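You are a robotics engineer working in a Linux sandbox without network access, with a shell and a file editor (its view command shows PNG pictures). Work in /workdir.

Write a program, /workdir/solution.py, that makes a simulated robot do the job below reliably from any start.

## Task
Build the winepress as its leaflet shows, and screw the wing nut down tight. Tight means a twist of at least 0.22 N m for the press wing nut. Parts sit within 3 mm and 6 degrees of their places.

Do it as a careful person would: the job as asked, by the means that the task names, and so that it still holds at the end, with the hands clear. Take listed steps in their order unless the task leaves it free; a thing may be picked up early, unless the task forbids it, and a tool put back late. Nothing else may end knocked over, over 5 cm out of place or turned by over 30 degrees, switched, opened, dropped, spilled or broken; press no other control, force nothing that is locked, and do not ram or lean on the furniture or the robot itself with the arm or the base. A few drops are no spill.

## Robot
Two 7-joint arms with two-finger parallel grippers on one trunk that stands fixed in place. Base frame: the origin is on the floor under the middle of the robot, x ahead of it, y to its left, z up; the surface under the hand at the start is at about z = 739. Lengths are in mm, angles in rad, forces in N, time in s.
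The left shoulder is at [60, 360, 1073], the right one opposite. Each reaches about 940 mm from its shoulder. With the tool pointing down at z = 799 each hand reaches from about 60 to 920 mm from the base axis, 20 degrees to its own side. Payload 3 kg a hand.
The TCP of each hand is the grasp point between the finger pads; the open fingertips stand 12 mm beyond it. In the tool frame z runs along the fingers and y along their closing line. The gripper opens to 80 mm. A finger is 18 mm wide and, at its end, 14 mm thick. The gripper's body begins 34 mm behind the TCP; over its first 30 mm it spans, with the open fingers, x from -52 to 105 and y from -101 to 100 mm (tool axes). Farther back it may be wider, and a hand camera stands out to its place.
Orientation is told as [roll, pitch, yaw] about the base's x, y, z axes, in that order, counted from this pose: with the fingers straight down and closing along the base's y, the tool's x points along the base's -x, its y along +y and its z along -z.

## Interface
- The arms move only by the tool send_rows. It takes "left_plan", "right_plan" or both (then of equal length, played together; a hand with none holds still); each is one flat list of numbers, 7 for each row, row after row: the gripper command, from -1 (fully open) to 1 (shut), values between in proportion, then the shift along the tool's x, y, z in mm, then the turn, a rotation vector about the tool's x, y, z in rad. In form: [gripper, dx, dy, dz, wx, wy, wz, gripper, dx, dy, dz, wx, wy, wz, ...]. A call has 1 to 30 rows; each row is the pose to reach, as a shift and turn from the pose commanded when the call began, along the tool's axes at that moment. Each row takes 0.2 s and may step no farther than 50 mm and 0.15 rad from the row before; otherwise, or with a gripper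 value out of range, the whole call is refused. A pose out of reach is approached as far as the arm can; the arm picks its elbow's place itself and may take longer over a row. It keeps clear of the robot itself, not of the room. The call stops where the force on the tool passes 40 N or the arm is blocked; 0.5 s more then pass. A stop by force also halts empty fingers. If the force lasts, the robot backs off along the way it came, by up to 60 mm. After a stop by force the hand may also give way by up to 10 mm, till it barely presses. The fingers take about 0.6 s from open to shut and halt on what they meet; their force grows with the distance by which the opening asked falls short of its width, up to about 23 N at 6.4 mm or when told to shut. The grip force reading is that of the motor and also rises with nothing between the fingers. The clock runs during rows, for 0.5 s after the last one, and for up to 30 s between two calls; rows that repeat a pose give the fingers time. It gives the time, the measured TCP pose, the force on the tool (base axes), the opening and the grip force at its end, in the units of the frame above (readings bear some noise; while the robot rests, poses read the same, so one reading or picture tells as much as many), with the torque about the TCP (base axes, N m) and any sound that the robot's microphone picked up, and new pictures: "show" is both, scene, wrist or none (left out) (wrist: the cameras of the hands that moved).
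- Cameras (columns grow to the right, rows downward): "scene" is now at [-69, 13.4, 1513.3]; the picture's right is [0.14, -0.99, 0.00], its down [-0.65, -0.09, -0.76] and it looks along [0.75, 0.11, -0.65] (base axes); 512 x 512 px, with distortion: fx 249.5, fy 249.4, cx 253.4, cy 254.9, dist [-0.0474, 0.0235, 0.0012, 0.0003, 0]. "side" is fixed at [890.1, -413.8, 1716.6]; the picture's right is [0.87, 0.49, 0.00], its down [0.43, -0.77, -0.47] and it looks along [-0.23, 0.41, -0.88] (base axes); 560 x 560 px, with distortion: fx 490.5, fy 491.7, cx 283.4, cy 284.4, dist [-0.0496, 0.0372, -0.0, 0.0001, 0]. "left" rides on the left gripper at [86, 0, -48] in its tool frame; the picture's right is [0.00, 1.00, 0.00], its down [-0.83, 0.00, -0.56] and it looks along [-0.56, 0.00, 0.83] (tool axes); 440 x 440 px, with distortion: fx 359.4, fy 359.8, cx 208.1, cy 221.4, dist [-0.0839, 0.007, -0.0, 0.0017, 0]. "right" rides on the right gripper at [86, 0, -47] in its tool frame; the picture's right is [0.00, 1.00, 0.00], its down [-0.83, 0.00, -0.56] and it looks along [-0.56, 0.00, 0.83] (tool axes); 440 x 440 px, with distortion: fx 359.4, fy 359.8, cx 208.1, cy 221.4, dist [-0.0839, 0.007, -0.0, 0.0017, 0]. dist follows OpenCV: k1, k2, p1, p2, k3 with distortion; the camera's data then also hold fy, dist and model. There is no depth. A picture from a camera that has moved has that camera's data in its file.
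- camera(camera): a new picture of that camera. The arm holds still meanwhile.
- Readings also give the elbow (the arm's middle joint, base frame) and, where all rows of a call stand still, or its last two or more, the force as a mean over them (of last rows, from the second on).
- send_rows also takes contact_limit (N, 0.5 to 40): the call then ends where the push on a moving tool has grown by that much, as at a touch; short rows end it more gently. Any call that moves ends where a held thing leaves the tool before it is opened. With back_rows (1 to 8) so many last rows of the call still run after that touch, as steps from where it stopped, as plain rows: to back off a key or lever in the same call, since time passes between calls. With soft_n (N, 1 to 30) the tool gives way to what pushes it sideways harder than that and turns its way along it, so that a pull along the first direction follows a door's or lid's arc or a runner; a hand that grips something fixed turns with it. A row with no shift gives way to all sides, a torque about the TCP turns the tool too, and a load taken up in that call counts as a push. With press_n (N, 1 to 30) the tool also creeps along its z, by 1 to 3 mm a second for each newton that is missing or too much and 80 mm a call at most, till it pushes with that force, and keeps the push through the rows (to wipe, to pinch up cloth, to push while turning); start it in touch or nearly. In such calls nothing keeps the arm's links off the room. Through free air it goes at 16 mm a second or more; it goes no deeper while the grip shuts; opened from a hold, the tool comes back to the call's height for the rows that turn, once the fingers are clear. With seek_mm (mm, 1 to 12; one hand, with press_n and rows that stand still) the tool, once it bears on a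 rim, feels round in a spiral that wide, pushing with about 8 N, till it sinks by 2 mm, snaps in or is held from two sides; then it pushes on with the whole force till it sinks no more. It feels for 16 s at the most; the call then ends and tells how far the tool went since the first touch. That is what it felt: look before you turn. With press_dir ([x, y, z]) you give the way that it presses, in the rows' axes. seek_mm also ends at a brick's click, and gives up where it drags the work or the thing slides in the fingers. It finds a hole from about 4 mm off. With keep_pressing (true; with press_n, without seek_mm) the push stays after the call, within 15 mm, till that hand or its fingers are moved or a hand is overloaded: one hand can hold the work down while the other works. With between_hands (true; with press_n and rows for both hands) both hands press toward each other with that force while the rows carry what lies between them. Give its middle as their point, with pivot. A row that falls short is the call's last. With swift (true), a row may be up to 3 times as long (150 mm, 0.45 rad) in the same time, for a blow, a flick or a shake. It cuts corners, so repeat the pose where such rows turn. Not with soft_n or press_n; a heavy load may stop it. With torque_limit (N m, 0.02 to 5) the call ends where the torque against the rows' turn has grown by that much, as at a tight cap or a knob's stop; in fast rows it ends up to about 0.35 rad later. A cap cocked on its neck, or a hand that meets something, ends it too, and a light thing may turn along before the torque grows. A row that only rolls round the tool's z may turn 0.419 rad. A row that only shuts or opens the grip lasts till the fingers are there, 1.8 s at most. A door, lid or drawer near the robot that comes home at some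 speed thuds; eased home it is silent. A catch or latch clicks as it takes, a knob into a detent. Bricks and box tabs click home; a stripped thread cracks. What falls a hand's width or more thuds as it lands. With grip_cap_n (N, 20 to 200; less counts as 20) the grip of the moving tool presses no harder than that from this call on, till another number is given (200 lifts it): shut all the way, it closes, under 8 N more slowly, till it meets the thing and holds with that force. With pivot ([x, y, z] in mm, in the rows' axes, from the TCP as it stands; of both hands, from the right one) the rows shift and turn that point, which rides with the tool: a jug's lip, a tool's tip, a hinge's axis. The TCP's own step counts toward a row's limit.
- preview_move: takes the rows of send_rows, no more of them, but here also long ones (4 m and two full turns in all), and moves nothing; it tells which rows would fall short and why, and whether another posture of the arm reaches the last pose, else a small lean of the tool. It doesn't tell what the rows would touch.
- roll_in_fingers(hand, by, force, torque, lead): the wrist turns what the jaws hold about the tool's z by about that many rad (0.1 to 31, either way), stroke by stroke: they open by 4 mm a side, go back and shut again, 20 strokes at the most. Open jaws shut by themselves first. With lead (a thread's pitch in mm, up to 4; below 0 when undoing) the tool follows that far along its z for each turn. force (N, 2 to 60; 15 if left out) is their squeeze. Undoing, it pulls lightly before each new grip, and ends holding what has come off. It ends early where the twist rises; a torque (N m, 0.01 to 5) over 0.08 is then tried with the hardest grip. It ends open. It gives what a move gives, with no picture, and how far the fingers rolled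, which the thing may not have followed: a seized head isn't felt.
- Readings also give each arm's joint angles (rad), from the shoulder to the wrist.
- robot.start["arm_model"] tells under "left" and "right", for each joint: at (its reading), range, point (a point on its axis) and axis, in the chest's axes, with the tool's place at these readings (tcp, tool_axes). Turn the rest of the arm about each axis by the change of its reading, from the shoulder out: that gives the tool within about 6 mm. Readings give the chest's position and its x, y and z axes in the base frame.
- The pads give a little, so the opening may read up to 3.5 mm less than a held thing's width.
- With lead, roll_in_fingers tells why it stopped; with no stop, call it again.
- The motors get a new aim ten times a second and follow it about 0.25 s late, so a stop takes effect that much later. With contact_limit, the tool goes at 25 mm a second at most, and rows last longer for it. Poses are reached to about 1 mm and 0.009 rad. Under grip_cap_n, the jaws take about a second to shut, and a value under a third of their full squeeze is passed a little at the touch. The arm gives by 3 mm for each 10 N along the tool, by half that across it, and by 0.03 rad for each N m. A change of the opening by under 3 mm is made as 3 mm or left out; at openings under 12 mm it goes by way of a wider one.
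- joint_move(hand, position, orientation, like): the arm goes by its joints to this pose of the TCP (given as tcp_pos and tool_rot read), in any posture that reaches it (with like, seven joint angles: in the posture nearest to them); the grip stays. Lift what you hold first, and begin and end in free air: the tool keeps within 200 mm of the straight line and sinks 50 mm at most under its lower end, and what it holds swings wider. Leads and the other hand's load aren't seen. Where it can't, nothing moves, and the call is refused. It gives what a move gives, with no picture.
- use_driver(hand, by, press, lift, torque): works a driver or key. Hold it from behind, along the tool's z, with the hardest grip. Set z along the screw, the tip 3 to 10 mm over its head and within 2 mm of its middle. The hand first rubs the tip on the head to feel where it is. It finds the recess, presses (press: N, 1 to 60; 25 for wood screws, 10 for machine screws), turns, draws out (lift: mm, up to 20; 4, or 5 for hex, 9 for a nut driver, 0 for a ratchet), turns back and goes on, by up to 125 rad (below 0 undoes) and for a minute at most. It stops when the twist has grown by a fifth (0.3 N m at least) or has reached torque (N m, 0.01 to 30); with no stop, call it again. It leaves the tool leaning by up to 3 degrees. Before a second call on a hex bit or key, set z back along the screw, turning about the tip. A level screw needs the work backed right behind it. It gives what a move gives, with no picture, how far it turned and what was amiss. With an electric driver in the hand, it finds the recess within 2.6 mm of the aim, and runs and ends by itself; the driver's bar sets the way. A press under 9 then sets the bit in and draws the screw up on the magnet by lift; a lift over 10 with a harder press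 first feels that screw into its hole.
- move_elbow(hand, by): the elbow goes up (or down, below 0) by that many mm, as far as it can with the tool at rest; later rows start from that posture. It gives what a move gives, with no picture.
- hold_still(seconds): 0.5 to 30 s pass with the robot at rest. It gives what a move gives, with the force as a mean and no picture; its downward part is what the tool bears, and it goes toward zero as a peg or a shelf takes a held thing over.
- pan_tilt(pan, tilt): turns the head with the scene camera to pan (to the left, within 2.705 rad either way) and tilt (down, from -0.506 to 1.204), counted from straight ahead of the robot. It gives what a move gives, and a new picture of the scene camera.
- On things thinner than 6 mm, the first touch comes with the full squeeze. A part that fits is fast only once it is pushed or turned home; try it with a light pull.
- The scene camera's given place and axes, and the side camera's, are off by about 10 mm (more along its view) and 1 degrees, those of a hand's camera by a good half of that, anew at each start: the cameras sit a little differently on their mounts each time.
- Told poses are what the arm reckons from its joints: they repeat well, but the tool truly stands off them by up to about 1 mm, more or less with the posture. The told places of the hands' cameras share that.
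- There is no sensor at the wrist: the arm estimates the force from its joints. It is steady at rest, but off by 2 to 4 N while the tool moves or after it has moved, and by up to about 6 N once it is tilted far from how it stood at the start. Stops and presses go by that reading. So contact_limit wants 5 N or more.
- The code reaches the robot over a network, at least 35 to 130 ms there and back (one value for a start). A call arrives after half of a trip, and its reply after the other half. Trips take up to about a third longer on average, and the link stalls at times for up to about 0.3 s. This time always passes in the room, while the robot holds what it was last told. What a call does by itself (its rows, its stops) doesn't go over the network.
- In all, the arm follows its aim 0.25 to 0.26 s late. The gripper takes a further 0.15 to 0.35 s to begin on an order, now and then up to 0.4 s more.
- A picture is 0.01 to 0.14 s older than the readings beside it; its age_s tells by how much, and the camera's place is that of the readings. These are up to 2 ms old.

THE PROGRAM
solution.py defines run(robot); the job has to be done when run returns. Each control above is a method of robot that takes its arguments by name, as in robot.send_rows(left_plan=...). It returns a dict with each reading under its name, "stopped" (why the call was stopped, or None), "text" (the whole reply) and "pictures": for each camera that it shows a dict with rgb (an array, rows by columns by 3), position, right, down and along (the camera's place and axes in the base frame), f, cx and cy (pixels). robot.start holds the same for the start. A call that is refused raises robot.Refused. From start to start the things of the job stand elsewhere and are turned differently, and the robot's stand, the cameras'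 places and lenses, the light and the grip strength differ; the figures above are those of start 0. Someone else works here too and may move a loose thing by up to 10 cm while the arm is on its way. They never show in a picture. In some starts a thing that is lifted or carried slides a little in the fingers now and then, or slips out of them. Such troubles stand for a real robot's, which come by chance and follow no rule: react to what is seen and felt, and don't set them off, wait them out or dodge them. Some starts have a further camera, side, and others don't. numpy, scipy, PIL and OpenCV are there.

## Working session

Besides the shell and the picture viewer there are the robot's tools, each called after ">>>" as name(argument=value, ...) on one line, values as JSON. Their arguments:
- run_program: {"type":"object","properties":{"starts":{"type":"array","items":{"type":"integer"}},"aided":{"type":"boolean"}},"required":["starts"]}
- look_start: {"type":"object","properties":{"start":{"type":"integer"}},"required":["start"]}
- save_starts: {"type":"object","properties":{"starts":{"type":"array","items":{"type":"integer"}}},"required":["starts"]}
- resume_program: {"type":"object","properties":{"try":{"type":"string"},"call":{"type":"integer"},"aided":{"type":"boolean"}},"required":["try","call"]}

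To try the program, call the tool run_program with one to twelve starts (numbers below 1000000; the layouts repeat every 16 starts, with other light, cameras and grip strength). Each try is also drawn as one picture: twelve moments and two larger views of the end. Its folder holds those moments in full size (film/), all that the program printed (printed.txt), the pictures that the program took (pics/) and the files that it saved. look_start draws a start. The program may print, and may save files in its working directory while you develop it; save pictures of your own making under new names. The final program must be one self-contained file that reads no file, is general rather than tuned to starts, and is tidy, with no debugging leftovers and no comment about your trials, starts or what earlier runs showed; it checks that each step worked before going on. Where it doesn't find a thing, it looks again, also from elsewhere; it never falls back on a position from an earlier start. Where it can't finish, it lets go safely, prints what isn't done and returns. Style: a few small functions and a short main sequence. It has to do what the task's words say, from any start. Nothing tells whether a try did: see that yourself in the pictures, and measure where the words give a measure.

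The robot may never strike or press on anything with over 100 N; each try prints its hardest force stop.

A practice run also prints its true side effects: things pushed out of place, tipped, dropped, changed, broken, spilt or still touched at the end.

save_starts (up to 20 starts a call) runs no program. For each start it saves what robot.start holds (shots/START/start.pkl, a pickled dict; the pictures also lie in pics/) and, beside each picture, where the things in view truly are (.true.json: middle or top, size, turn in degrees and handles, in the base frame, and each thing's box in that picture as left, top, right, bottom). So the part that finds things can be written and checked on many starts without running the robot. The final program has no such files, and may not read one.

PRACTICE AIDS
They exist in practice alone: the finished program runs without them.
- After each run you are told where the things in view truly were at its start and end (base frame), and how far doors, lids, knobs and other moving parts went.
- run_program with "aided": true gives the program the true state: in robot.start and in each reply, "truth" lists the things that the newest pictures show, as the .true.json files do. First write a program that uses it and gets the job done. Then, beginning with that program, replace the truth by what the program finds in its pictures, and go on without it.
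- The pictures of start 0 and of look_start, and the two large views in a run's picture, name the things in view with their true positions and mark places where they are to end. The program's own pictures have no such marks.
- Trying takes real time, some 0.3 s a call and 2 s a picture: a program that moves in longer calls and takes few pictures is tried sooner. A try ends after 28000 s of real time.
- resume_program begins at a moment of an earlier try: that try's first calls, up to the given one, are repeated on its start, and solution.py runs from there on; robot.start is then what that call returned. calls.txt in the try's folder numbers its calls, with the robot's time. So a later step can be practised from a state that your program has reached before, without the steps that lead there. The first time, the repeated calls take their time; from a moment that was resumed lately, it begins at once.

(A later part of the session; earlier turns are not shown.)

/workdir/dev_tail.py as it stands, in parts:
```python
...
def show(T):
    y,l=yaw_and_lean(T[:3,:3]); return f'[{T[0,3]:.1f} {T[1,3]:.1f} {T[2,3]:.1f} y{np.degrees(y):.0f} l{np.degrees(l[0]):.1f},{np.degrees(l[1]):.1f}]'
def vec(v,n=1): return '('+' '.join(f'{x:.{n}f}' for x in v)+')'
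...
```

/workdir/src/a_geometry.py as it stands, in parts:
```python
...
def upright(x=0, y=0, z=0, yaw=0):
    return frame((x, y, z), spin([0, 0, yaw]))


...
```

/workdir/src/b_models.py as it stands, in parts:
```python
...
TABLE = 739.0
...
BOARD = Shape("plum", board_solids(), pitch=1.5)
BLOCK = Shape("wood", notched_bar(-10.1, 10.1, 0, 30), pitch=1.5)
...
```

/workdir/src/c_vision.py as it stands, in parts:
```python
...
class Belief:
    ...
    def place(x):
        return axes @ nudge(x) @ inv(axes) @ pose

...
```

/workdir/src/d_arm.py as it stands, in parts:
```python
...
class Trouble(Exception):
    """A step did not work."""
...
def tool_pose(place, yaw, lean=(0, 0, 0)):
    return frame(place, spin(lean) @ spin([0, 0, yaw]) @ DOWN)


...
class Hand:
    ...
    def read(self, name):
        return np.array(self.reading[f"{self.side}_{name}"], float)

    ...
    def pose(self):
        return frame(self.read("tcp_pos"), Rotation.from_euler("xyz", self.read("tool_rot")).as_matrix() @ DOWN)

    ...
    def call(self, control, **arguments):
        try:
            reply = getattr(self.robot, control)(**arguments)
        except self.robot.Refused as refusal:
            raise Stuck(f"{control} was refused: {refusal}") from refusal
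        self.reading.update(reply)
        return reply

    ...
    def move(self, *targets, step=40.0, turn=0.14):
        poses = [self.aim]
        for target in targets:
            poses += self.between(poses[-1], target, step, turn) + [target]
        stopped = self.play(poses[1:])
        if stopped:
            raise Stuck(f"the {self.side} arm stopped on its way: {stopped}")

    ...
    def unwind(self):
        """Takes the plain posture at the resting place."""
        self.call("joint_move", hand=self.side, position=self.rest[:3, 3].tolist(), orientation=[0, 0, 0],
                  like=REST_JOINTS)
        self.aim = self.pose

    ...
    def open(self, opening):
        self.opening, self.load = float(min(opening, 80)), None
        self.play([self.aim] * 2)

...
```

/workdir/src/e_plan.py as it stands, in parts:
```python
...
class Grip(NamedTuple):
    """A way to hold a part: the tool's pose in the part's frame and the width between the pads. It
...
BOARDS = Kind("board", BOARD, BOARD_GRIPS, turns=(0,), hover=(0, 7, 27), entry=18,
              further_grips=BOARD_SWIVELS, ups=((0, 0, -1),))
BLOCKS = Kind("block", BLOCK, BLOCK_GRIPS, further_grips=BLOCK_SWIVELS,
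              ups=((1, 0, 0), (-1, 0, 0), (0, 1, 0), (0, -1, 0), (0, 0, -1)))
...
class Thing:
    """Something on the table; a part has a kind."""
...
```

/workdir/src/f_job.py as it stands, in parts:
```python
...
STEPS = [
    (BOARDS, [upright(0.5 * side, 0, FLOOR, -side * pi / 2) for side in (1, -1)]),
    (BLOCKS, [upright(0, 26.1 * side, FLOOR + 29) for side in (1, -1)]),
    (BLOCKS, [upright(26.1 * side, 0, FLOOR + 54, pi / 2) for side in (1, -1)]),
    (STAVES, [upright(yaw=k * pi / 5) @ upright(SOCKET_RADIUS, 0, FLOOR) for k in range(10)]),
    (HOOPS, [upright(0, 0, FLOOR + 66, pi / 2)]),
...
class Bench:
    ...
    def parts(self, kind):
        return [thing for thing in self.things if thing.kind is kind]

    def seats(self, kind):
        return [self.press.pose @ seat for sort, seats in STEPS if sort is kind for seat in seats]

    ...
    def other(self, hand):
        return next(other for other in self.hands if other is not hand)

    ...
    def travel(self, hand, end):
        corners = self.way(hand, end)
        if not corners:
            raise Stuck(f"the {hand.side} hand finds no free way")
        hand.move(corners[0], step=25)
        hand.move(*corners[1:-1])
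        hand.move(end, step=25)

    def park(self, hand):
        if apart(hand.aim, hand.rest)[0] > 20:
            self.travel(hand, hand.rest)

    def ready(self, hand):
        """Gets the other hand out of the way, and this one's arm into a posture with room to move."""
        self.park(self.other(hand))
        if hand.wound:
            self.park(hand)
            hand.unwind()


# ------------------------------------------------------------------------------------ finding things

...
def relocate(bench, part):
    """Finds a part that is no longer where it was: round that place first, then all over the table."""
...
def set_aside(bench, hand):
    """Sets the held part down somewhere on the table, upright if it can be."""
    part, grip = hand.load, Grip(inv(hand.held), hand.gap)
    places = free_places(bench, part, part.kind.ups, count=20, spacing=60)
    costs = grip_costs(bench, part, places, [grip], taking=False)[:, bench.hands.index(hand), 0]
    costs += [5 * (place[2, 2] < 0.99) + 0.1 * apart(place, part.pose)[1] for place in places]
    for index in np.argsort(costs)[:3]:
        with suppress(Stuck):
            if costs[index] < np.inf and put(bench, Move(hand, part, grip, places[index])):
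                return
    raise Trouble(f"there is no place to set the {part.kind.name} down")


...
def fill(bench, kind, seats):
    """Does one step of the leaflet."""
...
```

```bash
cd /workdir && cat v2.py; python v2.py 053_start214 179 203 208 224 269 288; ls runs/053_start214 runs/053_start214/film; cat mk.py
```

```text
"""v2.py RUN picnumbers.. -> o.png (pictures of a final run)"""
import sys,glob,cv2,numpy as np
run=sys.argv[1]; ims=[]
for c in sys.argv[2:]:
    f=glob.glob(f'runs/{run}/pics/{int(c):03d}_*.png')[0]
    im=(255*(cv2.imread(f)[::-1,::-1]/255.)**.7).astype(np.uint8).copy(); cv2.putText(im,str(c),(5,20),0,.6,(255,255,255),2); ims.append(im)
while len(ims)%3 and len(ims)>3: ims.append(ims[0]*0)
cv2.imwrite('o.png',np.vstack([np.hstack(ims[i:i+3]) for i in range(0,len(ims),3)]))
runs/053_start214:
calls.txt
film
film.png
pics
printed.txt
solution.py

runs/053_start214/film:
00_0s.png
01_26s.png
02_42s.png
03_68s.png
04_109s.png
05_137s.png
06_175s.png
07_217s.png
08_270s.png
09_337s.png
10_412s.png
11_525s.png
"""mk.py final | dev [run_dir call] [extra.py]"""
import sys,glob,pickle
a=sys.argv[1:]
s=''.join(open(f).read() for f in sorted(glob.glob('src/*.py'))).rstrip()+'\n'
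if a[0]=='dev':
    s+=open('devlib.py').read()+open('dev_tail.py').read()
    if len(a)>2:
        s+=f"BASE={a[2]}\nRESUME=[m for n,m in pickle.load(open('/workdir/{a[1]}/rec.pkl','rb'))[2] if n=={a[2]}][0]\n"
    if a[-1].endswith('.py'): s+=open(a[-1]).read()
open('solution.py','w').write(s); compile(s,'solution.py','exec')Traceback (most recent call last):
  File "/workdir/v2.py", line 5, in <module>
    f=glob.glob(f'runs/{run}/pics/{int(c):03d}_*.png')[0]
      ~~~~~~~~~~~~~~~~~~~~~~~~~~~~~~~~~~~~~~~~~~~~~~~~^^^
IndexError: list index out of range
```

View /workdir/o.png

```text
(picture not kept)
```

```bash
cd /workdir && python v2.py 053_start214 210 236 259 284 307 327 && cat tl.py devlib.py dev_tail.py off.py
```

```text
"""tl.py RUN: timeline of a final run's pictures: number, hand, TCP place"""
import sys,glob,json,os,numpy as np
run=sys.argv[1]
fs=sorted(glob.glob(f'runs/{run}/pics/*.json'),key=lambda f:int(os.path.basename(f).split('_')[0]))
cams=[l.split() for l in open(f'runs/{run}/calls.txt') if 'camera' in l]
fs=[f for f in fs if not os.path.basename(f).startswith('000')]
S=.597; R=np.array([[0,1,0],[-np.cos(S),0,-np.sin(S)],[-np.sin(S),0,np.cos(S)]]).T
out=[]
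for f,c in zip(fs,cams):
    p=json.load(open(f)); T=np.array([p['right'],p['down'],p['along']]).T@R.T; t=np.array(p['position'])-T@[86,0,-47.5]
    n,side=os.path.basename(f)[:-5].split('_'); out.append(f'{c[0]}/{int(n)}{side[0]}({t[0]:.0f},{t[1]:.0f},{t[2]:.0f})')
print(' '.join(out))
import pickle, cv2, numpy as np, time
class Recorder:
    """Wraps the robot; keeps every call and reply."""
    def __init__(s,robot):
        s._r=robot; s.start=robot.start; s.Refused=robot.Refused; s.calls=[]; s.marks=[]
    def __getattr__(s,name):
        f=getattr(s._r,name)
        def g(**kw):
            try: rep=f(**kw)
            except s.Refused as e:
                s.calls.append((name,kw,('refused',str(e)))); raise
            s.calls.append((name,kw,pack(rep))); return rep
        return g
    def save(s,path='rec.pkl'): pickle.dump((pack(s.start),s.calls,s.marks),open(path,'wb'))
def pack(rep):
    rep=dict(rep)
    if rep.get('pictures'): rep['pictures']={c:{**p,'rgb':cv2.imencode('.png',np.ascontiguousarray(p['rgb']))[1]} for c,p in rep['pictures'].items()}
    return rep
def unpack(rep):
    rep=dict(rep)
    if rep.get('pictures'): rep['pictures']={c:{**p,'rgb':cv2.imdecode(p['rgb'],1)} for c,p in rep['pictures'].items()}
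    return rep
class Diverged(BaseException): pass
class Player:
    class Refused(Exception): pass
    def __init__(s,path,at=0):
        st,s.calls,s.marks=pickle.load(open(path,'rb')); s.start=unpack(st); s.i=at
    def __getattr__(s,name):
        def g(**kw):
            if s.i>=len(s.calls) or s.calls[s.i][0]!=name: raise Diverged(f'call {s.i+1}: {name}')
            rep=s.calls[s.i][2]; s.i+=1
            if isinstance(rep,tuple): raise s.Refused(rep[1])
            return unpack(rep)
        return g
# ---- dev only
import traceback, sys, os
LOG=[]; REC=None; LAST={}
def show(T):
    y,l=yaw_and_lean(T[:3,:3]); return f'[{T[0,3]:.1f} {T[1,3]:.1f} {T[2,3]:.1f} y{np.degrees(y):.0f} l{np.degrees(l[0]):.1f},{np.degrees(l[1]):.1f}]'
def vec(v,n=1): return '('+' '.join(f'{x:.{n}f}' for x in v)+')'
def ncalls(): return (REC.i if hasattr(type(REC),'Refused') else len(REC.calls))+globals().get('BASE',0)
def log(*a): LOG.append(f'{ncalls():4d} '+' '.join(map(str,a)))
NAMES={id(v):k for k,v in list(globals().items()) if isinstance(v,Shape)}
FITS=[]; KEEP=False
_fit=fit
def fit(shape,pose,views,spread,others=(),axes=None):
    T,sc=_fit(shape,pose,views,spread,others,axes); LAST['score']=sc
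    if spread in (AT_REST,UNMOVED) and len(views)>1: LAST['multi'].append((NAMES[id(shape)],sc,norm(Thing(shape,T).middle-Thing(shape,pose).middle)))
    if axes is not None: LAST.setdefault('inhand',[]).append((sc,T))
    elif len(views)==1 and shape is not SPOUT:
        log('   fit',NAMES.get(id(shape)),f'{sc:.2f}',vec((T-pose)[:3,3]),vec(np.degrees(twist(T@inv(pose)))))
    return T,sc
_play=Hand.play
def play(s,poses,**o):
    try: r=_play(s,poses,**o)
    except Lost: log('SLIPPED',s.reading['stopped'],show(s.pose),s.gap); raise
    if r or 'press_n' in o: log('   play',s.side,o.keys(),str(r)[:75],'err',vec((s.pose-poses[-1])[:3,3]),'F',vec(s.read('force')),'z',round(s.pose[2,3],1))
    if 'seek_mm' in o: log('   seek',s.reading['text'][:400].replace('\n',' '))
    return r
Hand.play=play
def wrapf(name,before=None,after=None):
    f=globals()[name]
    def g(*a,**k):
        if before: before(*a,**k)
        r=f(*a,**k)
        if after: after(r,*a,**k)
        return r
    globals()[name]=g
def snap(b):
    K={id(v):k for k,v in globals().items() if isinstance(v,Kind)}
    H=[{k:(dict(v) if k=='reading' else (b.things.index(v) if v else None) if k=='load' else v) for k,v in h.__dict__.items() if k!='robot'} for h in b.hands]
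    for h in H: h['reading'].pop('pictures',None)
    return dict(things=[(NAMES[id(t.shape)],K.get(id(t.kind)),{k:v for k,v in t.__dict__.items() if k not in('shape','kind','used')}) for t in b.things],hands=H)
def restore(b,s):
    b.things=[]
    for sh,k,d in s['things']:
        t=Thing(globals()[sh],d['pose'],globals().get(k)); t.__dict__.update(d); b.things.append(t)
    b.press=b.things[0]
    for h,d in zip(b.hands,s['hands']):
        h.__dict__.update(d); h.load=b.things[d['load']] if d.get('load') else None
def mark(b,*a,**k):
    if not hasattr(type(REC),'Refused'):
        s=snap(b); s['arg']=[b.things.index(x) for x in a if isinstance(x,Thing) and x in b.things]; REC.marks.append((ncalls(),s))
def b_take(b,m): log('MOVE',m.part.kind.name,m.hand.side,f'w{m.grip.width} tilt {np.arcsin(m.grip.pose[2,0]):.2f}','' if m.to_seat else 'RELAY',show(m.part.pose),'->',show(m.goal))
for n in('advance','stroke_start','recover','still_built'): wrapf(n,mark)
def a_still(r,b,s):
    log('   checked' if r else 'CHECK FAILED',*LAST['parts'])
wrapf('check_on',lambda b,p,v:LAST.update(multi=[],pose=p.pose),lambda r,b,p,v:LAST['parts'].append(p.kind.name[:2]+'/'.join(f'{100*sc:.0f}' for n,sc,d in LAST['multi'])+('' if p.pose is LAST['pose'] else '!')))
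wrapf('true_up',lambda *a:log('TRUE_UP'))
wrapf('still_built',lambda b,s:LAST.update(multi=[],parts=[]),a_still)
wrapf('half_turn',None,lambda r,h,slowly:log('   half_turn',r,h.read('torque')[2]))
wrapf('approach',b_take); wrapf('close_on',None,lambda r,h,p,g:log('   gap',h.gap,'force',h.read('grip_force'))); wrapf('rake',lambda b,m:log('RAKE',show(m.part.pose@m.grip.pose@frame(axes=DOWN)))); wrapf('clings',None,lambda r,h,p:log('CLINGS',r,h.gap))
wrapf('set_in',None,lambda r,m,feel:log('   set_in' if r else 'NOT IN',round((m.hand.pose@m.hand.held-m.release)[2,3],1)))
wrapf('empty_hands',lambda b:log('EMPTY_HANDS',repr(sys.exc_info()[1])))
_unw=Hand.unwind
def unw(s): a=s.read('joint angles'); _unw(s); log('UNWIND',s.side,vec(a,2),vec(s.read('joint angles'),2),s.reading['stopped'])
Hand.unwind=unw
wrapf('hand_over',None,lambda r,b,m:log('HANDED',m.hand.side,'->',r.side,r.gap))
wrapf('set_aside',lambda b,h:log('ASIDE'))
def b_refit(b,h,v): LAST['inhand']=[]; LAST['held']=h.held
def a_refit(r,b,h,v):
    T=v.tool@h.held; sc=[s for s,P in LAST['inhand'] if np.allclose(P,T)]; d=(h.held-LAST['held'])[:3,3]; a=np.degrees(twist(h.held@inv(LAST['held'])))
    log('   held' if sc and norm(d)<3.5 and norm(a)<3 else 'HELD',f'{sc[0]:.2f}' if sc else 'unseen %.2f'%max(s for s,_ in LAST['inhand']),vec(d),vec(a))
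    if KEEP: FITS.append((ncalls(),v,h.load.shape,T))
wrapf('refit_load',b_refit,a_refit)
def truths(h,p):
    return [(t['centre'],t['yaw'],t['tilt']) for t in h.reading.get('truth',[]) or [] if norm(np.array(t['centre'])-p.middle)<15]
wrapf('inspect',None,lambda r,b,h,p:log('   stands',show(inv(b.press.pose)@p.pose if b.on_press(p) else p.pose),*truths(h,p)))
wrapf('hunt',lambda b,p,v,a:LAST.update(t=time.time()),lambda r,b,p,v,a:log('HUNT',p.kind.name,len(v),f'{r[1]:.2f}',show(r[0]),round(time.time()-LAST['t'])))
wrapf('relocate',None,lambda r,b,p:log('RELOCATED',vec(p.middle),*[truths(h,p) for h in b.hands]))
wrapf('calibrate',None,lambda r,h:log('calib',h.side,vec(h.mount[:3,3]),show(r)))
wrapf('take_stock',None,lambda r,b,v:log('things',r,*[NAMES[id(t.shape)][:3]+vec(t.pose[:2,3],0) for t in b.things if t.kind is not STAVES]))
_survey=survey
def survey(b):
    LAST['bench']=b
    if not RESUME: return _survey(b)
    restore(b,RESUME)
    if RESUME.get('arg') and b.things[RESUME['arg'][0]].kind is not NUTS and RECOVER: recover(b,b.things[RESUME['arg'][0]])
RESUME=None; BASE=0; RECOVER=True
_run=run
def run(robot):
    global REC
    REC=robot if isinstance(robot,Player) else Recorder(robot)
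    try: _run(REC)
    except Diverged as e: log('DIVERGED',e)
    except Exception as e: m='EXC '+repr(e)+' at '+' '.join(f'{f.name}:{f.lineno}' for f in traceback.extract_tb(e.__traceback__)[-9:] if f.name!='g'); log(m); print(m)
    finally:
        if REC is not robot: REC.save(); open('log.txt','w').write('\n'.join(LOG)+'\n')

_call=Hand.call
def call(s,c,**a):
    r=_call(s,c,**a); t=[l for l in r['text'].split('\n') if any(w in l for w in ('sound','hear','thud','crack','click','leant'))]
    if t: log('SOUND',*t)
    return r
Hand.call=call
from devtools import *
def bench_at(run,call,which=-1):
    st,calls,marks=pickle.load(open(f'/workdir/runs/{run}/rec.pkl','rb'))
    class R: start=unpack(st)
    b=Bench(R); s=[m for n,m in marks if n==call][which]
    for sh,k,d in s['things']:
        t=Thing(globals()[sh],d['pose'],globals().get(k)); t.__dict__.update(d); b.things.append(t)
    b.press=b.things[0]
    for h,d in zip(b.hands,s['hands']):
        h.__dict__.update(d); h.load=b.things[d['load']] if d.get('load') else None
    return b,calls
def mv(m): return m and f"{m.part.kind.name} {m.hand.side} w{m.grip.width} {m.grip.use} tool{show(m.part.pose@m.grip.pose@frame(axes=DOWN))} -> {show(m.goal)} seat={m.to_seat} next={m.next_grip and m.next_grip.width}"
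```

View /workdir/o.png

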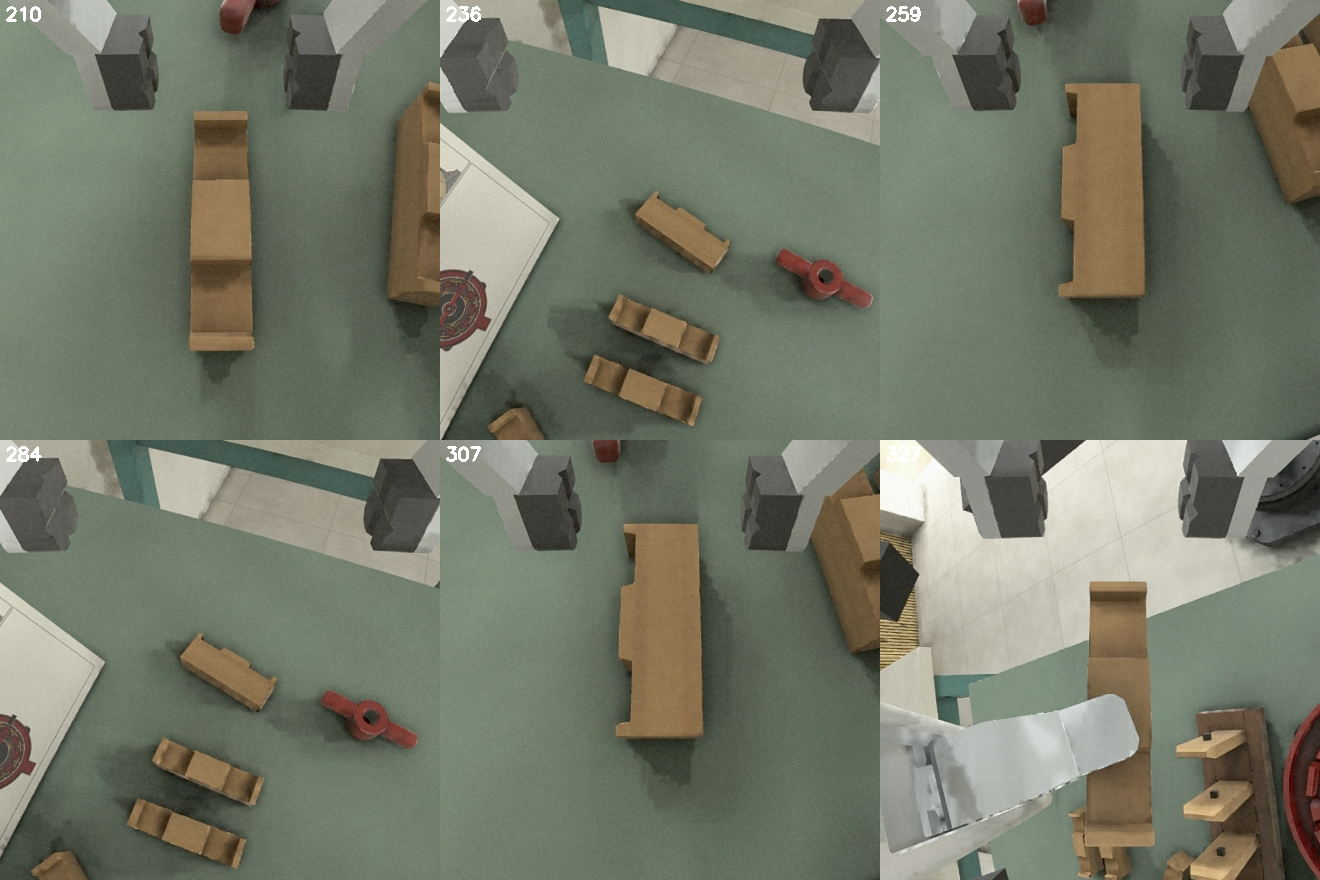

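```bash
cd /workdir && cat > solution.py <<'E'
def run(robot):
    s = robot.start
    print(s.get("stopped"))
    print(s["text"][:1500])
    for side in ("left","right"):
        for j in s.get("arm_model",{}).get(side,{}).get("joints",[]) if isinstance(s.get("arm_model",{}).get(side,{}),dict) else []:
            print(j)
E
```

```text
(no output)
```

>>> resume_program(try="053_start214", call=297)

```text
start 214: the program ran to its end; ended at 512 s after 0 calls; force stops 0; side effects: gp block is still touched; picture: runs/054_start214/film.png
truly, at the start (base frame, mm): press stave middle [597.0, 287.0, 798.0], turned -6.0 degrees; press stave middle [646.0, 282.0, 798.0], turned -6.0 degrees; press stave middle [696.0, 277.0, 798.0], turned -6.0 degrees; press stave middle [746.0, 272.0, 798.0], turned -6.0 degrees; press stave middle [796.0, 267.0, 798.0], turned -6.0 degrees; press stave middle [661.0, -51.0, 798.0], turned -5.0 degrees; press stave middle [711.0, -56.0, 798.0], turned -5.0 degrees; press stave middle [760.0, -60.0, 798.0], turned -5.0 degrees; press stave middle [810.0, -64.0, 798.0], turned -5.0 degrees; press stave middle [860.0, -69.0, 798.0], turned -5.0 degrees; press hoop middle [734.0, 451.0, 747.0], turned 1.0 degrees; half moon board middle [592.0, -228.0, 756.0], turned -84.0 degrees; half moon board middle [669.0, -214.0, 756.0], turned -88.0 degrees; notched press block middle [828.0, -159.0, 754.0], turned -31.0 degrees; notched press block middle [777.0, -235.0, 754.0], turned 1.0 degrees; notched press block middle [779.0, -282.0, 754.0], turned -2.0 degrees
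truly, at the end (base frame, mm): press stave middle [597.0, 287.0, 798.0], turned -6.0 degrees; press stave middle [646.0, 282.0, 798.0], turned -6.0 degrees; press stave middle [696.0, 277.0, 798.0], turned -6.0 degrees; press stave middle [746.0, 272.0, 798.0], turned -6.0 degrees; press stave middle [796.0, 267.0, 798.0], turned -6.0 degrees; press stave middle [661.0, -51.0, 798.0], turned -5.0 degrees; press stave middle [711.0, -56.0, 798.0], turned -5.0 degrees; press stave middle [760.0, -60.0, 798.0], turned -5.0 degrees; press stave middle [810.0, -64.0, 798.0], turned -5.0 degrees; press stave middle [860.0, -69.0, 798.0], turned -5.0 degrees; press hoop middle [734.0, 451.0, 747.0], turned 1.0 degrees; half moon board middle [690.0, 100.0, 812.0], turned 90.0 degrees; half moon board middle [750.0, 100.0, 812.0], turned -90.0 degrees; notched press block middle [828.0, -159.0, 754.0], turned -31.0 degrees; notched press block middle [777.0, -235.0, 754.0], turned 1.0 degrees; notched press block middle [779.0, -282.0, 754.0], turned -2.0 degrees
None
t: 512.4
left_tcp_pos: [571.2, -140.3, 895.0]
left_tool_rot: [0.255, 0.354, -3.108]
left_force: [0.7, -1.0, -0.4]
left_torque: [-0.04, 0.24, -0.02]
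left_finger_gap: 20.0
left_grip_force: 20.0
left_joint angles: [2.857, -1.552, -1.609, 1.77, -1.906, 1.26, -1.607]
left_elbow: [386.0, 370.0, 1075.9]
left hand out of reach, approached as far as the arm can: row 6 (row 6: joint 1 at its end (1 is at the shoulder); short by 26.0 mm and 0.07 rad)
right_tcp_pos: [428.9, -470.1, 1058.6]
right_tool_rot: [-0.002, -0.005, -0.002]
right_force: [-0.9, 0.4, 0.3]
right_torque: [-0.04, -0.12, -0.13]
right_finger_gap: 39.5
right_grip_force: 0.1
right_joint angles: [-0.695, -0.527, 0.38, 2.594, 0.218, 1.051, -0.468]
right_elbow: [8.1, -277.0, 1385.1]
left joints allow a turn about the tool's z of: [1.92, -3.665]
chest position: [-0.0, -0.0, 1073.0]
chest axes: [[1.0, 0.0, 0.0], [0.0, 1.0, 0.0], [0.0, 0.0, 1.0]]
head pan, tilt: [0.12, 0.836]
```

View /workdir/runs/053_start214/film/11_525s.png

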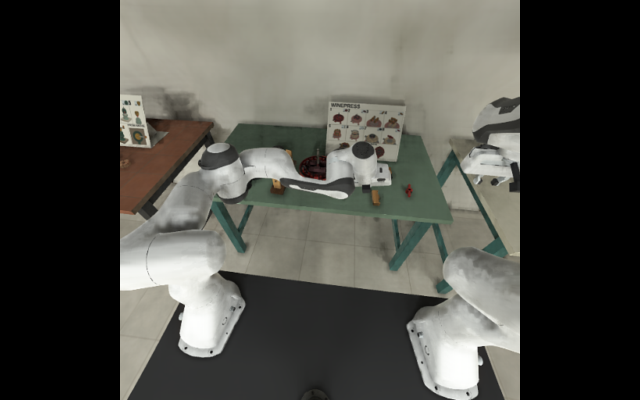

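```bash
cd /workdir && cat > solution.py <<'E'
def run(robot):
    s = robot.start
    print([ (k,s[k]) for k in s if "joint" in k or "elbow" in k or "tcp" in k or "rot" in k])
E
grep -n "UNWIND" runs/*/log.txt | wc -l;  grep -n "UNWIND" runs/052*/log.txt | head -20; grep -c HANDED runs/*/log.txt | grep -v ':0'
```

```text
62
runs/052_start71/log.txt:102: 478 UNWIND right (0.72 -0.81 -0.90 2.55 -0.64 1.24 0.25) (-0.34 -0.49 0.04 2.59 0.03 1.04 -0.32) None
runs/052_start71/log.txt:114: 523 UNWIND left (-1.36 -0.85 0.94 2.54 0.69 1.28 -0.87) (-0.34 -0.49 0.05 2.59 0.03 1.03 -0.31) None
runs/052_start72/log.txt:199: 885 UNWIND left (-1.24 -0.74 0.85 2.55 0.58 1.20 -0.77) (-0.34 -0.49 0.05 2.59 0.02 1.04 -0.31) None
runs/052_start73/log.txt:183: 752 UNWIND left (-2.50 0.73 2.30 2.55 -0.56 1.20 0.18) (-0.35 -0.48 0.05 2.59 0.03 1.04 -0.31) None
runs/052_start73/log.txt:291:1109 UNWIND left (-2.42 0.82 2.25 2.56 -0.64 1.25 0.26) (-0.34 -0.48 0.05 2.59 0.02 1.04 -0.30) None
runs/052_start74/log.txt:68: 309 UNWIND right (-2.49 0.75 2.29 2.56 -0.58 1.20 0.19) (-0.35 -0.49 0.05 2.59 0.03 1.04 -0.32) None
runs/052_start75/log.txt:142: 576 UNWIND left (-1.24 -0.77 0.86 2.56 0.60 1.20 -0.78) (-0.35 -0.49 0.05 2.59 0.03 1.03 -0.31) None
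runs/052_start75/log.txt:286:1083 UNWIND left (-1.08 -0.66 0.73 2.57 0.47 1.14 -0.67) (-0.35 -0.49 0.06 2.59 0.03 1.03 -0.31) None
runs/052_start76/log.txt:100: 436 UNWIND left (-2.49 0.75 2.29 2.56 -0.58 1.20 0.19) (-0.35 -0.48 0.06 2.59 0.03 1.04 -0.31) None
runs/052_start77/log.txt:103: 469 UNWIND left (-2.36 0.87 2.19 2.55 -0.70 1.28 0.29) (-0.35 -0.49 0.05 2.59 0.03 1.04 -0.32) None
runs/052_start78/log.txt:72: 358 UNWIND right (-2.50 0.74 2.30 2.56 -0.56 1.19 0.18) (-0.35 -0.48 0.06 2.59 0.03 1.04 -0.31) None
runs/052_start78/log.txt:144: 641 UNWIND left (-1.15 -0.69 0.79 2.56 0.52 1.16 -0.72) (-0.35 -0.49 0.05 2.59 0.03 1.03 -0.31) None
runs/052_start79/log.txt:130: 639 UNWIND right (-1.00 -0.62 0.66 2.57 0.41 1.11 -0.63) (-0.34 -0.49 0.05 2.59 0.03 1.03 -0.31) None
runs/025_start21/log.txt:2
runs/027_start49/log.txt:1
runs/028_start44/log.txt:1
runs/028_start49/log.txt:1
runs/029_start34/log.txt:1
runs/029_start56/log.txt:1
runs/033_start62/log.txt:1
runs/035_start66/log.txt:1
runs/036_start66/log.txt:1
runs/037_start68/log.txt:1
runs/041_start62/log.txt:1
runs/052_start78/log.txt:1
```

>>> resume_program(try="053_start214", call=285)

```text
start 214: the program ran to its end; ended at 487 s after 0 calls; force stops 0; side effects: gp block is still touched; picture: runs/055_start214/film.png
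truly, at the start (base frame, mm): press stave middle [597.0, 287.0, 798.0], turned -6.0 degrees; press stave middle [646.0, 282.0, 798.0], turned -6.0 degrees; press stave middle [696.0, 277.0, 798.0], turned -6.0 degrees; press stave middle [746.0, 272.0, 798.0], turned -6.0 degrees; press stave middle [796.0, 267.0, 798.0], turned -6.0 degrees; press stave middle [661.0, -51.0, 798.0], turned -5.0 degrees; press stave middle [711.0, -56.0, 798.0], turned -5.0 degrees; press stave middle [760.0, -60.0, 798.0], turned -5.0 degrees; press stave middle [810.0, -64.0, 798.0], turned -5.0 degrees; press stave middle [860.0, -69.0, 798.0], turned -5.0 degrees; press hoop middle [734.0, 451.0, 747.0], turned 1.0 degrees; half moon board middle [592.0, -228.0, 756.0], turned -84.0 degrees; half moon board middle [669.0, -214.0, 756.0], turned -88.0 degrees; notched press block middle [828.0, -159.0, 754.0], turned -31.0 degrees; notched press block middle [777.0, -235.0, 754.0], turned 1.0 degrees; notched press block middle [779.0, -282.0, 754.0], turned -2.0 degrees
truly, at the end (base frame, mm): press stave middle [597.0, 287.0, 798.0], turned -6.0 degrees; press stave middle [646.0, 282.0, 798.0], turned -6.0 degrees; press stave middle [696.0, 277.0, 798.0], turned -6.0 degrees; press stave middle [746.0, 272.0, 798.0], turned -6.0 degrees; press stave middle [796.0, 267.0, 798.0], turned -6.0 degrees; press stave middle [661.0, -51.0, 798.0], turned -5.0 degrees; press stave middle [711.0, -56.0, 798.0], turned -5.0 degrees; press stave middle [760.0, -60.0, 798.0], turned -5.0 degrees; press stave middle [810.0, -64.0, 798.0], turned -5.0 degrees; press stave middle [860.0, -69.0, 798.0], turned -5.0 degrees; press hoop middle [734.0, 451.0, 747.0], turned 1.0 degrees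; half moon board middle [690.0, 100.0, 812.0], turned 90.0 degrees; half moon board middle [750.0, 100.0, 812.0], turned -90.0 degrees; notched press block middle [828.0, -159.0, 754.0], turned -31.0 degrees; notched press block middle [777.0, -235.0, 754.0], turned 1.0 degrees; notched press block middle [779.0, -282.0, 754.0], turned -2.0 degrees
[('left_tcp_pos', [429.8, 470.5, 1060.5]), ('left_tool_rot', [0.0, 0.002, -0.003]), ('left_joint angles', [0.382, -0.599, -0.623, 2.573, -0.377, 1.105, 0.019]), ('left_elbow', [-36.0, 450.2, 1372.0]), ('right_tcp_pos', [627.4, 3.2, 1017.6]), ('right_tool_rot', [0.85, 0.004, 0.22]), ('right_joint angles', [-0.194, 0.485, 0.689, 1.813, 0.705, 0.894, -0.25]), ('right_elbow', [270.2, -348.0, 1323.1]), ("left joints allow a turn about the tool's z of", [4.189, -2.269])]
```

```bash
cd /workdir && cat > jl.py <<'E'
"""jl.py: joints of the taker during hand-overs, and all calls with a joint at its end"""
import sys,glob,pickle,re,numpy as np
for f in sorted(glob.glob('runs/0[2-5]*/rec.pkl')):
    run=f.split('/')[1]
    if int(run[:3])<24: continue
    try: st,calls,marks=pickle.load(open(f,'rb'))
    except Exception as e: continue
    log=open(f.replace('rec.pkl','log.txt')).read().split('\n')
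    base=0
    m=re.search(r'^BASE=(\d+)\nRESUME=\[',open(f.replace('rec.pkl','solution.py')).read(),re.M)
    if m: base=int(m.group(1))
    ends=[(i+1+base,re.search(r'(left|right) hand out of reach.*',c[2]['text']).group(0)[:130]) for i,c in enumerate(calls) if isinstance(c[2],dict) and 'hand out of reach' in c[2]['text']]
    if ends: print(run,len(ends),ends[0])
    for l in log:
        if 'HANDED' in l:
            n=int(l.split()[0])-base; giver=l.split()[2]; taker='left' if giver=='right' else 'right'
            print('  ',run,l)
            for i in (n-11,n-10,n-9,n-1,n+1,n+2):
                if 0<=i<len(calls) and isinstance(calls[i][2],dict) and taker+'_joint angles' in calls[i][2]: r=calls[i][2]; print('      ',i+1+base,np.round(r[taker+'_joint angles'],2),np.round(r[taker+'_tcp_pos']),np.round(r[giver+'_joint angles'][:3],2))
E
python jl.py 2>&1 | cut -c1-220
```

```text
024_start24 978 (872, 'right hand out of reach, approached as far as the arm can: row 9 (row 9: joint 1 at its end (1 is at the shoulder); short by 10.0 ')
   025_start21 1126 HANDED right -> right 11.8
       1116 [ 0.71 -0.78 -0.88  2.55 -0.62  1.23  0.23] [ 431.  470. 1061.] [ 0.6   0.5  -0.37]
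       1117 [ 0.71 -0.78 -0.88  2.54 -0.62  1.23  0.23] [ 431.  470. 1061.] [ 0.64  0.44 -0.42]
       1118 [ 0.7  -0.78 -0.88  2.55 -0.62  1.23  0.23] [ 430.  470. 1061.] [ 0.45  0.46 -0.13]
       1126 [ 0.49 -0.64 -0.72  2.56 -0.45  1.14  0.09] [ 431.  470. 1060.] [ 0.45  0.47 -0.13]
       1128 [ 0.49 -0.64 -0.72  2.56 -0.45  1.14  0.09] [ 431.  470. 1061.] [ 0.76  0.67 -0.61]
       1129 [ 0.49 -0.64 -0.72  2.56 -0.44  1.14  0.09] [ 431.  470. 1061.] [ 0.74  0.7  -0.59]
   025_start21 1175 HANDED right -> left 29.8
       1165 [ 2.14 -1.19 -1.68  2.21 -0.13  0.33 -1.52] [ 617.   70. 1020.] [0.28 0.28 0.16]
       1167 [ 2.21 -1.24 -1.72  2.19 -0.14  0.28 -1.55] [ 619.   47. 1006.] [0.28 0.28 0.16]
       1175 [ 2.29 -1.25 -1.75  2.15 -0.15  0.23 -1.55] [620.  20. 996.] [-0.36 -0.49  0.07]
       1177 [ 2.43 -0.85 -2.38  1.72 -1.25  1.14 -0.92] [710. 480. 833.] [-0.36 -0.49  0.07]
       1178 [ 2.41 -0.95 -2.36  1.69 -1.34  1.15 -0.87] [709. 480. 797.] [-0.36 -0.49  0.07]
026_start38 1 (867, 'right hand out of reach, approached as far as the arm can: row 12 (row 12: joint 1 at its end (1 is at the shoulder); short by 40.')
   027_start49  351 HANDED right -> left 19.9
       342 [ 2.33 -0.52 -1.87  2.38 -0.5  -0.12 -2.4 ] [ 579.   31. 1029.] [0.29 0.4  0.12]
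       343 [ 2.34 -0.52 -1.87  2.38 -0.5  -0.12 -2.4 ] [ 579.   32. 1028.] [0.29 0.4  0.12]
       351 [ 2.53 -0.53 -2.04  2.31 -0.48 -0.14 -2.4 ] [ 591.   13. 1008.] [-0.14 -0.49 -0.14]
       353 [ 2.86 -0.92 -2.1   1.96 -1.42  0.89 -1.6 ] [566. -19. 835.] [-0.14 -0.49 -0.14]
       354 [ 2.86 -1.04 -2.1   1.93 -1.54  0.92 -1.56] [566. -19. 799.] [-0.14 -0.49 -0.14]
   028_start44  197 HANDED right -> left 20.0
       188 [ 2.35 -0.48 -1.75  2.4   0.3  -0.13 -3.09] [ 582.   34. 1026.] [-0.32  0.56  0.85]
       189 [ 2.35 -0.48 -1.75  2.39  0.3  -0.12 -3.09] [ 583.   34. 1027.] [-0.32  0.56  0.85]
       197 [ 2.52 -0.52 -1.9   2.33  0.29 -0.16 -3.09] [ 594.   17. 1009.] [-0.9  -0.58  0.57]
       199 [ 2.77 -0.99 -2.04  2.   -1.51  0.93 -1.58] [563.  -1. 825.] [-0.9  -0.58  0.57]
       200 [ 2.76 -1.08 -2.04  1.98 -1.6   0.96 -1.56] [563.  -0. 801.] [-0.9  -0.58  0.57]
   028_start49  312 HANDED right -> left 19.9
       303 [ 0.66  0.44 -0.42  1.7   1.1   1.28 -0.36] [ 650.   36. 1035.] [-0.5   0.52  1.06]
       304 [ 0.65  0.45 -0.42  1.69  1.1   1.29 -0.37] [ 650.   35. 1035.] [-0.5   0.52  1.06]
       312 [ 0.67  0.47 -0.39  1.7   1.12  1.24 -0.36] [ 646.   14. 1016.] [-2.49  0.75  2.3 ]
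       314 [ 0.35  1.06 -0.74  1.19  0.99  1.27  1.07] [809. 388. 861.] [-2.49  0.75  2.3 ]
       315 [ 0.32  1.15 -0.68  1.16  1.01  1.2   1.04] [809. 388. 801.] [-2.49  0.75  2.3 ]
   029_start34  946 HANDED right -> left 29.7
       937 [-0.2   0.24  0.67  2.08  1.04  0.62 -3.09] [ 611.   31. 1032.] [0.06 0.21 0.46]
       938 [-0.2   0.24  0.67  2.08  1.04  0.62 -3.09] [ 612.   30. 1033.] [0.06 0.21 0.46]
       946 [-0.16  0.31  0.68  2.05  1.03  0.56 -3.09] [ 614.    9. 1014.] [-0.55 -0.5   0.24]
       948 [-0.28  0.63  0.03  1.86  0.12  0.82 -2.7 ] [647. 498. 806.] [-0.55 -0.49  0.24]
       949 [-0.28  0.65  0.03  1.86  0.12  0.8  -2.7 ] [647. 498. 794.] [-0.55 -0.49  0.24]
   029_start56 1111 HANDED right -> left 29.6
       1102 [ 0.24  0.34  0.12  1.84  0.93  1.09 -3.3 ] [ 622.   31. 1032.] [-0.46  0.44  1.22]
       1103 [ 0.24  0.34  0.11  1.84  0.93  1.09 -3.31] [ 623.   32. 1031.] [-0.46  0.44  1.22]
       1111 [ 0.26  0.37  0.14  1.84  0.96  1.03 -3.32] [ 618.   12. 1011.] [-2.5   0.73  2.3 ]
       1113 [ 0.08  0.62 -0.32  1.91  0.19  0.84 -3.49] [629. 499. 808.] [-2.5   0.74  2.3 ]
       1114 [ 0.07  0.65 -0.31  1.9   0.2   0.82 -3.5 ] [629. 499. 796.] [-2.5   0.74  2.3 ]
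032_start27 2 (866, 'left hand out of reach, approached as far as the arm can: row 3 (row 3: joint 6 at its end (1 is at the shoulder); short by 9.0 mm')
   033_start62  339 HANDED right -> left 20.0
       330 [ 2.38 -0.41 -1.75  2.38  0.4  -0.1  -2.93] [ 580.   30. 1032.] [0.1  0.43 0.35]
       331 [ 2.37 -0.41 -1.74  2.38  0.4  -0.1  -2.93] [ 581.   30. 1034.] [0.1  0.43 0.35]
       339 [ 2.57 -0.45 -1.92  2.32  0.38 -0.14 -2.93] [ 592.   12. 1014.] [-0.35 -0.48  0.05]
       341 [ 2.85 -1.01 -2.26  2.21  0.19 -0.5  -3.12] [592.  12. 812.] [-0.35 -0.48  0.05]
       342 [ 2.85 -1.01 -2.25  2.22  0.2  -0.5  -3.12] [592.  13. 811.] [-0.35 -0.48  0.05]
   035_start66  170 HANDED right -> left 19.4
       160 [-0.01 -0.5  -0.26  2.58 -0.14  1.05 -0.18] [ 431.  470. 1060.] [-0.48  0.28  1.11]
       161 [-0.01 -0.5  -0.26  2.58 -0.14  1.05 -0.18] [ 431.  470. 1060.] [-0.48  0.28  1.11]
       162 [ 0.35  0.34 -0.08  1.71  0.96  1.24 -0.29] [ 649.   51. 1081.] [-0.48  0.28  1.12]
       170 [ 0.39  0.4  -0.04  1.72  1.    1.14 -0.3 ] [ 641.    8. 1044.] [-2.49  0.74  2.3 ]
       172 [ 0.11  1.02 -0.45  0.97  0.55  1.5   0.48] [787. 421. 897.] [-2.49  0.74  2.3 ]
       173 [ 0.09  1.13 -0.42  0.97  0.56  1.38  0.45] [786. 422. 812.] [-2.49  0.74  2.3 ]
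   036_start66  430 HANDED right -> left 19.4
       421 [ 0.36  0.19  0.05  2.    1.12  0.77 -0.12] [ 630.   37. 1060.] [ 0.44  0.21 -0.01]
       422 [ 0.35  0.19  0.05  2.    1.12  0.77 -0.12] [ 630.   37. 1060.] [ 0.44  0.21 -0.01]
       430 [ 0.37  0.25  0.07  1.98  1.15  0.72 -0.14] [ 634.   17. 1041.] [-0.1  -0.49 -0.18]
       432 [ 0.05  0.97 -0.33  1.03  0.45  1.44  0.49] [786. 421. 897.] [-0.1  -0.49 -0.18]
       433 [ 0.04  1.09 -0.3   1.02  0.47  1.32  0.47] [786. 420. 812.] [-0.1  -0.49 -0.18]
   037_start68  484 HANDED right -> left 20.0
       475 [ 0.25  0.22  0.16  2.03  1.16  0.74 -0.23] [ 628.   45. 1034.] [-0.08  0.29  0.62]
       476 [ 0.24  0.22  0.16  2.03  1.17  0.76 -0.24] [ 629.   46. 1034.] [-0.08  0.29  0.62]
       484 [ 0.26  0.28  0.17  1.99  1.19  0.71 -0.24] [ 633.   24. 1016.] [-0.67 -0.51  0.36]
       486 [-0.    0.86 -0.26  1.37  0.15  1.24 -0.28] [715. 499. 834.] [-0.67 -0.51  0.36]
       487 [-0.01  0.92 -0.25  1.36  0.16  1.19 -0.27] [715. 498. 799.] [-0.67 -0.51  0.36]
   041_start62  339 HANDED right -> left 20.0
       330 [ 2.37 -0.43 -1.74  2.38  0.39 -0.11 -2.94] [ 581.   29. 1034.] [0.1  0.42 0.35]
       331 [ 2.37 -0.42 -1.74  2.38  0.39 -0.11 -2.94] [ 581.   29. 1034.] [0.1  0.42 0.35]
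       339 [ 2.57 -0.46 -1.92  2.32  0.37 -0.14 -2.93] [ 593.   11. 1016.] [-0.35 -0.48  0.05]
       341 [ 2.38 -1.03 -2.42  1.46 -0.9   0.56 -2.87] [825. 500. 848.] [-0.35 -0.49  0.05]
       342 [ 2.39 -1.13 -2.43  1.41 -1.01  0.54 -2.82] [824. 500. 800.] [-0.35 -0.49  0.05]
   052_start78  306 HANDED right -> left 20.1
       297 [ 0.58  0.42 -0.31  1.72  1.07  1.24 -0.36] [ 647.   35. 1033.] [-0.5   0.51  1.14]
       298 [ 0.58  0.42 -0.31  1.72  1.06  1.25 -0.36] [ 647.   35. 1034.] [-0.5   0.51  1.14]
       306 [ 0.59  0.45 -0.29  1.72  1.09  1.21 -0.37] [ 642.   15. 1017.] [-2.5   0.74  2.3 ]
       308 [ 0.33  0.94 -0.65  1.4   0.48  1.28 -0.39] [715. 460. 836.] [-2.5   0.74  2.3 ]
       309 [ 0.31  1.   -0.62  1.39  0.5   1.23 -0.39] [716. 459. 800.] [-2.5   0.74  2.3 ]
```

```bash
cd /workdir && cat ed.py && python - <<'E'
import re
def sub(f,a,b):
    s=open(f).read(); assert s.count(a)==1,(f,a,s.count(a)); open(f,'w').write(s.replace(a,b))
sub('src/d_arm.py','''        """Takes the plain posture at the resting place."""
        self.call("joint_move", hand=self.side, position=self.rest[:3, 3].tolist(), orientation=[0, 0, 0],
''','''        """Takes the plain posture, with the tool upright where it is; it needs free air all round."""
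        self.call("joint_move", hand=self.side, position=self.aim[:3, 3].tolist(), orientation=[0, 0, 0],
''')
sub('src/f_job.py','''        """Gets the other hand out of the way, and this one's arm into a posture with room to move."""
        self.park(self.other(hand))
        if hand.wound:
            self.park(hand)
            hand.unwind()
''','''        """Gets the other hand out of the way, and both arms into postures with room to move."""
        self.park(self.other(hand))
        for arm in self.hands:
            if arm.wound:
                self.park(arm)
                arm.unwind()
''')
sub('src/f_job.py','''    part, grip = hand.load, Grip(inv(hand.held), hand.gap)
''','''    if hand.wound:
        with suppress(Stuck):
            bench.travel(hand, tool_pose((650, 330 * hand.sign, 1100), 0))
            hand.unwind()
    part, grip = hand.load, Grip(inv(hand.held), hand.gap)
''')
E
cat > x214.py <<'E'

_s2=survey
def survey(b):
    _s2(b)
    b.things=[t for t in b.things if t.kind is not BOARDS and not (t.kind is BLOCKS and norm(t.pose[:2,3]-(812,-366))>0 and t.pose[1,3]<-330)]
    b.things+=[Thing(BOARD,seat,BOARDS) for seat in b.seats(BOARDS)]
    p=Thing(BLOCK,upright(812,-366,TABLE),BLOCKS); b.things.append(p); relocate(b,p)
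    log('blocks',*[show(t.pose) for t in b.parts(BLOCKS)])
    h=b.hands[0]
    h.call("joint_move",hand="left",position=h.rest[:3,3].tolist(),orientation=[0,0,0],like=[0.382,-0.599,-0.623,2.573,-0.377,1.105,0.019]); h.aim=h.pose
    log('left',vec(h.read('joint angles'),2))
STEPS_ALL=STEPS
def build(b,steps,_b=build):
    fill(b,*STEPS[1]); raise Trouble('test ends')
E
python mk.py dev x214.py
```

```text
def sub(p,*pairs):
    p='/workdir/'+p; s=open(p).read()
    for a,b in pairs:
        assert s.count(a)==1,(p,a,s.count(a)); s=s.replace(a,b)
    open(p,'w').write(s)
def cut(p,a,b,new):
    p='/workdir/'+p; s=open(p).read(); i=s.index(a); j=s.index(b,i) if b else len(s); open(p,'w').write(s[:i]+new+s[j:])
```

>>> resume_program(try="053_start214", call=263)

```text
start 214: the program ran to its end; ended at 917 s after 304 calls; force stops 0; side effects: none; picture: runs/056_start214/film.png
truly, at the start (base frame, mm): press stave middle [597.0, 287.0, 798.0], turned -6.0 degrees; press stave middle [646.0, 282.0, 798.0], turned -6.0 degrees; press stave middle [696.0, 277.0, 798.0], turned -6.0 degrees; press stave middle [746.0, 272.0, 798.0], turned -6.0 degrees; press stave middle [796.0, 267.0, 798.0], turned -6.0 degrees; press stave middle [661.0, -51.0, 798.0], turned -5.0 degrees; press stave middle [711.0, -56.0, 798.0], turned -5.0 degrees; press stave middle [760.0, -60.0, 798.0], turned -5.0 degrees; press stave middle [810.0, -64.0, 798.0], turned -5.0 degrees; press stave middle [860.0, -69.0, 798.0], turned -5.0 degrees; press hoop middle [734.0, 451.0, 747.0], turned 1.0 degrees; half moon board middle [592.0, -228.0, 756.0], turned -84.0 degrees; half moon board middle [669.0, -214.0, 756.0], turned -88.0 degrees; notched press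 block middle [828.0, -159.0, 754.0], turned -31.0 degrees; notched press block middle [777.0, -235.0, 754.0], turned 1.0 degrees; notched press block middle [779.0, -282.0, 754.0], turned -2.0 degrees
truly, at the end (base frame, mm): press stave middle [597.0, 287.0, 798.0], turned -6.0 degrees; press stave middle [646.0, 282.0, 798.0], turned -6.0 degrees; press stave middle [696.0, 277.0, 798.0], turned -6.0 degrees; press stave middle [746.0, 272.0, 798.0], turned -6.0 degrees; press stave middle [796.0, 267.0, 798.0], turned -6.0 degrees; press stave middle [661.0, -51.0, 798.0], turned -5.0 degrees; press stave middle [711.0, -56.0, 798.0], turned -5.0 degrees; press stave middle [760.0, -60.0, 798.0], turned -5.0 degrees; press stave middle [810.0, -64.0, 798.0], turned -5.0 degrees; press stave middle [860.0, -69.0, 798.0], turned -5.0 degrees; press hoop middle [734.0, 451.0, 747.0], turned 1.0 degrees; half moon board middle [690.0, 100.0, 812.0], turned 90.0 degrees; half moon board middle [750.0, 100.0, 812.0], turned -90.0 degrees; notched press block middle [828.0, -159.0, 754.0], turned -31.0 degrees; notched press block middle [721.0, 126.0, 839.0], turned 1.0 degrees; notched press block middle [720.0, 73.0, 839.0], turned 0.0 degrees
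The winepress is not finished: test ends.
```

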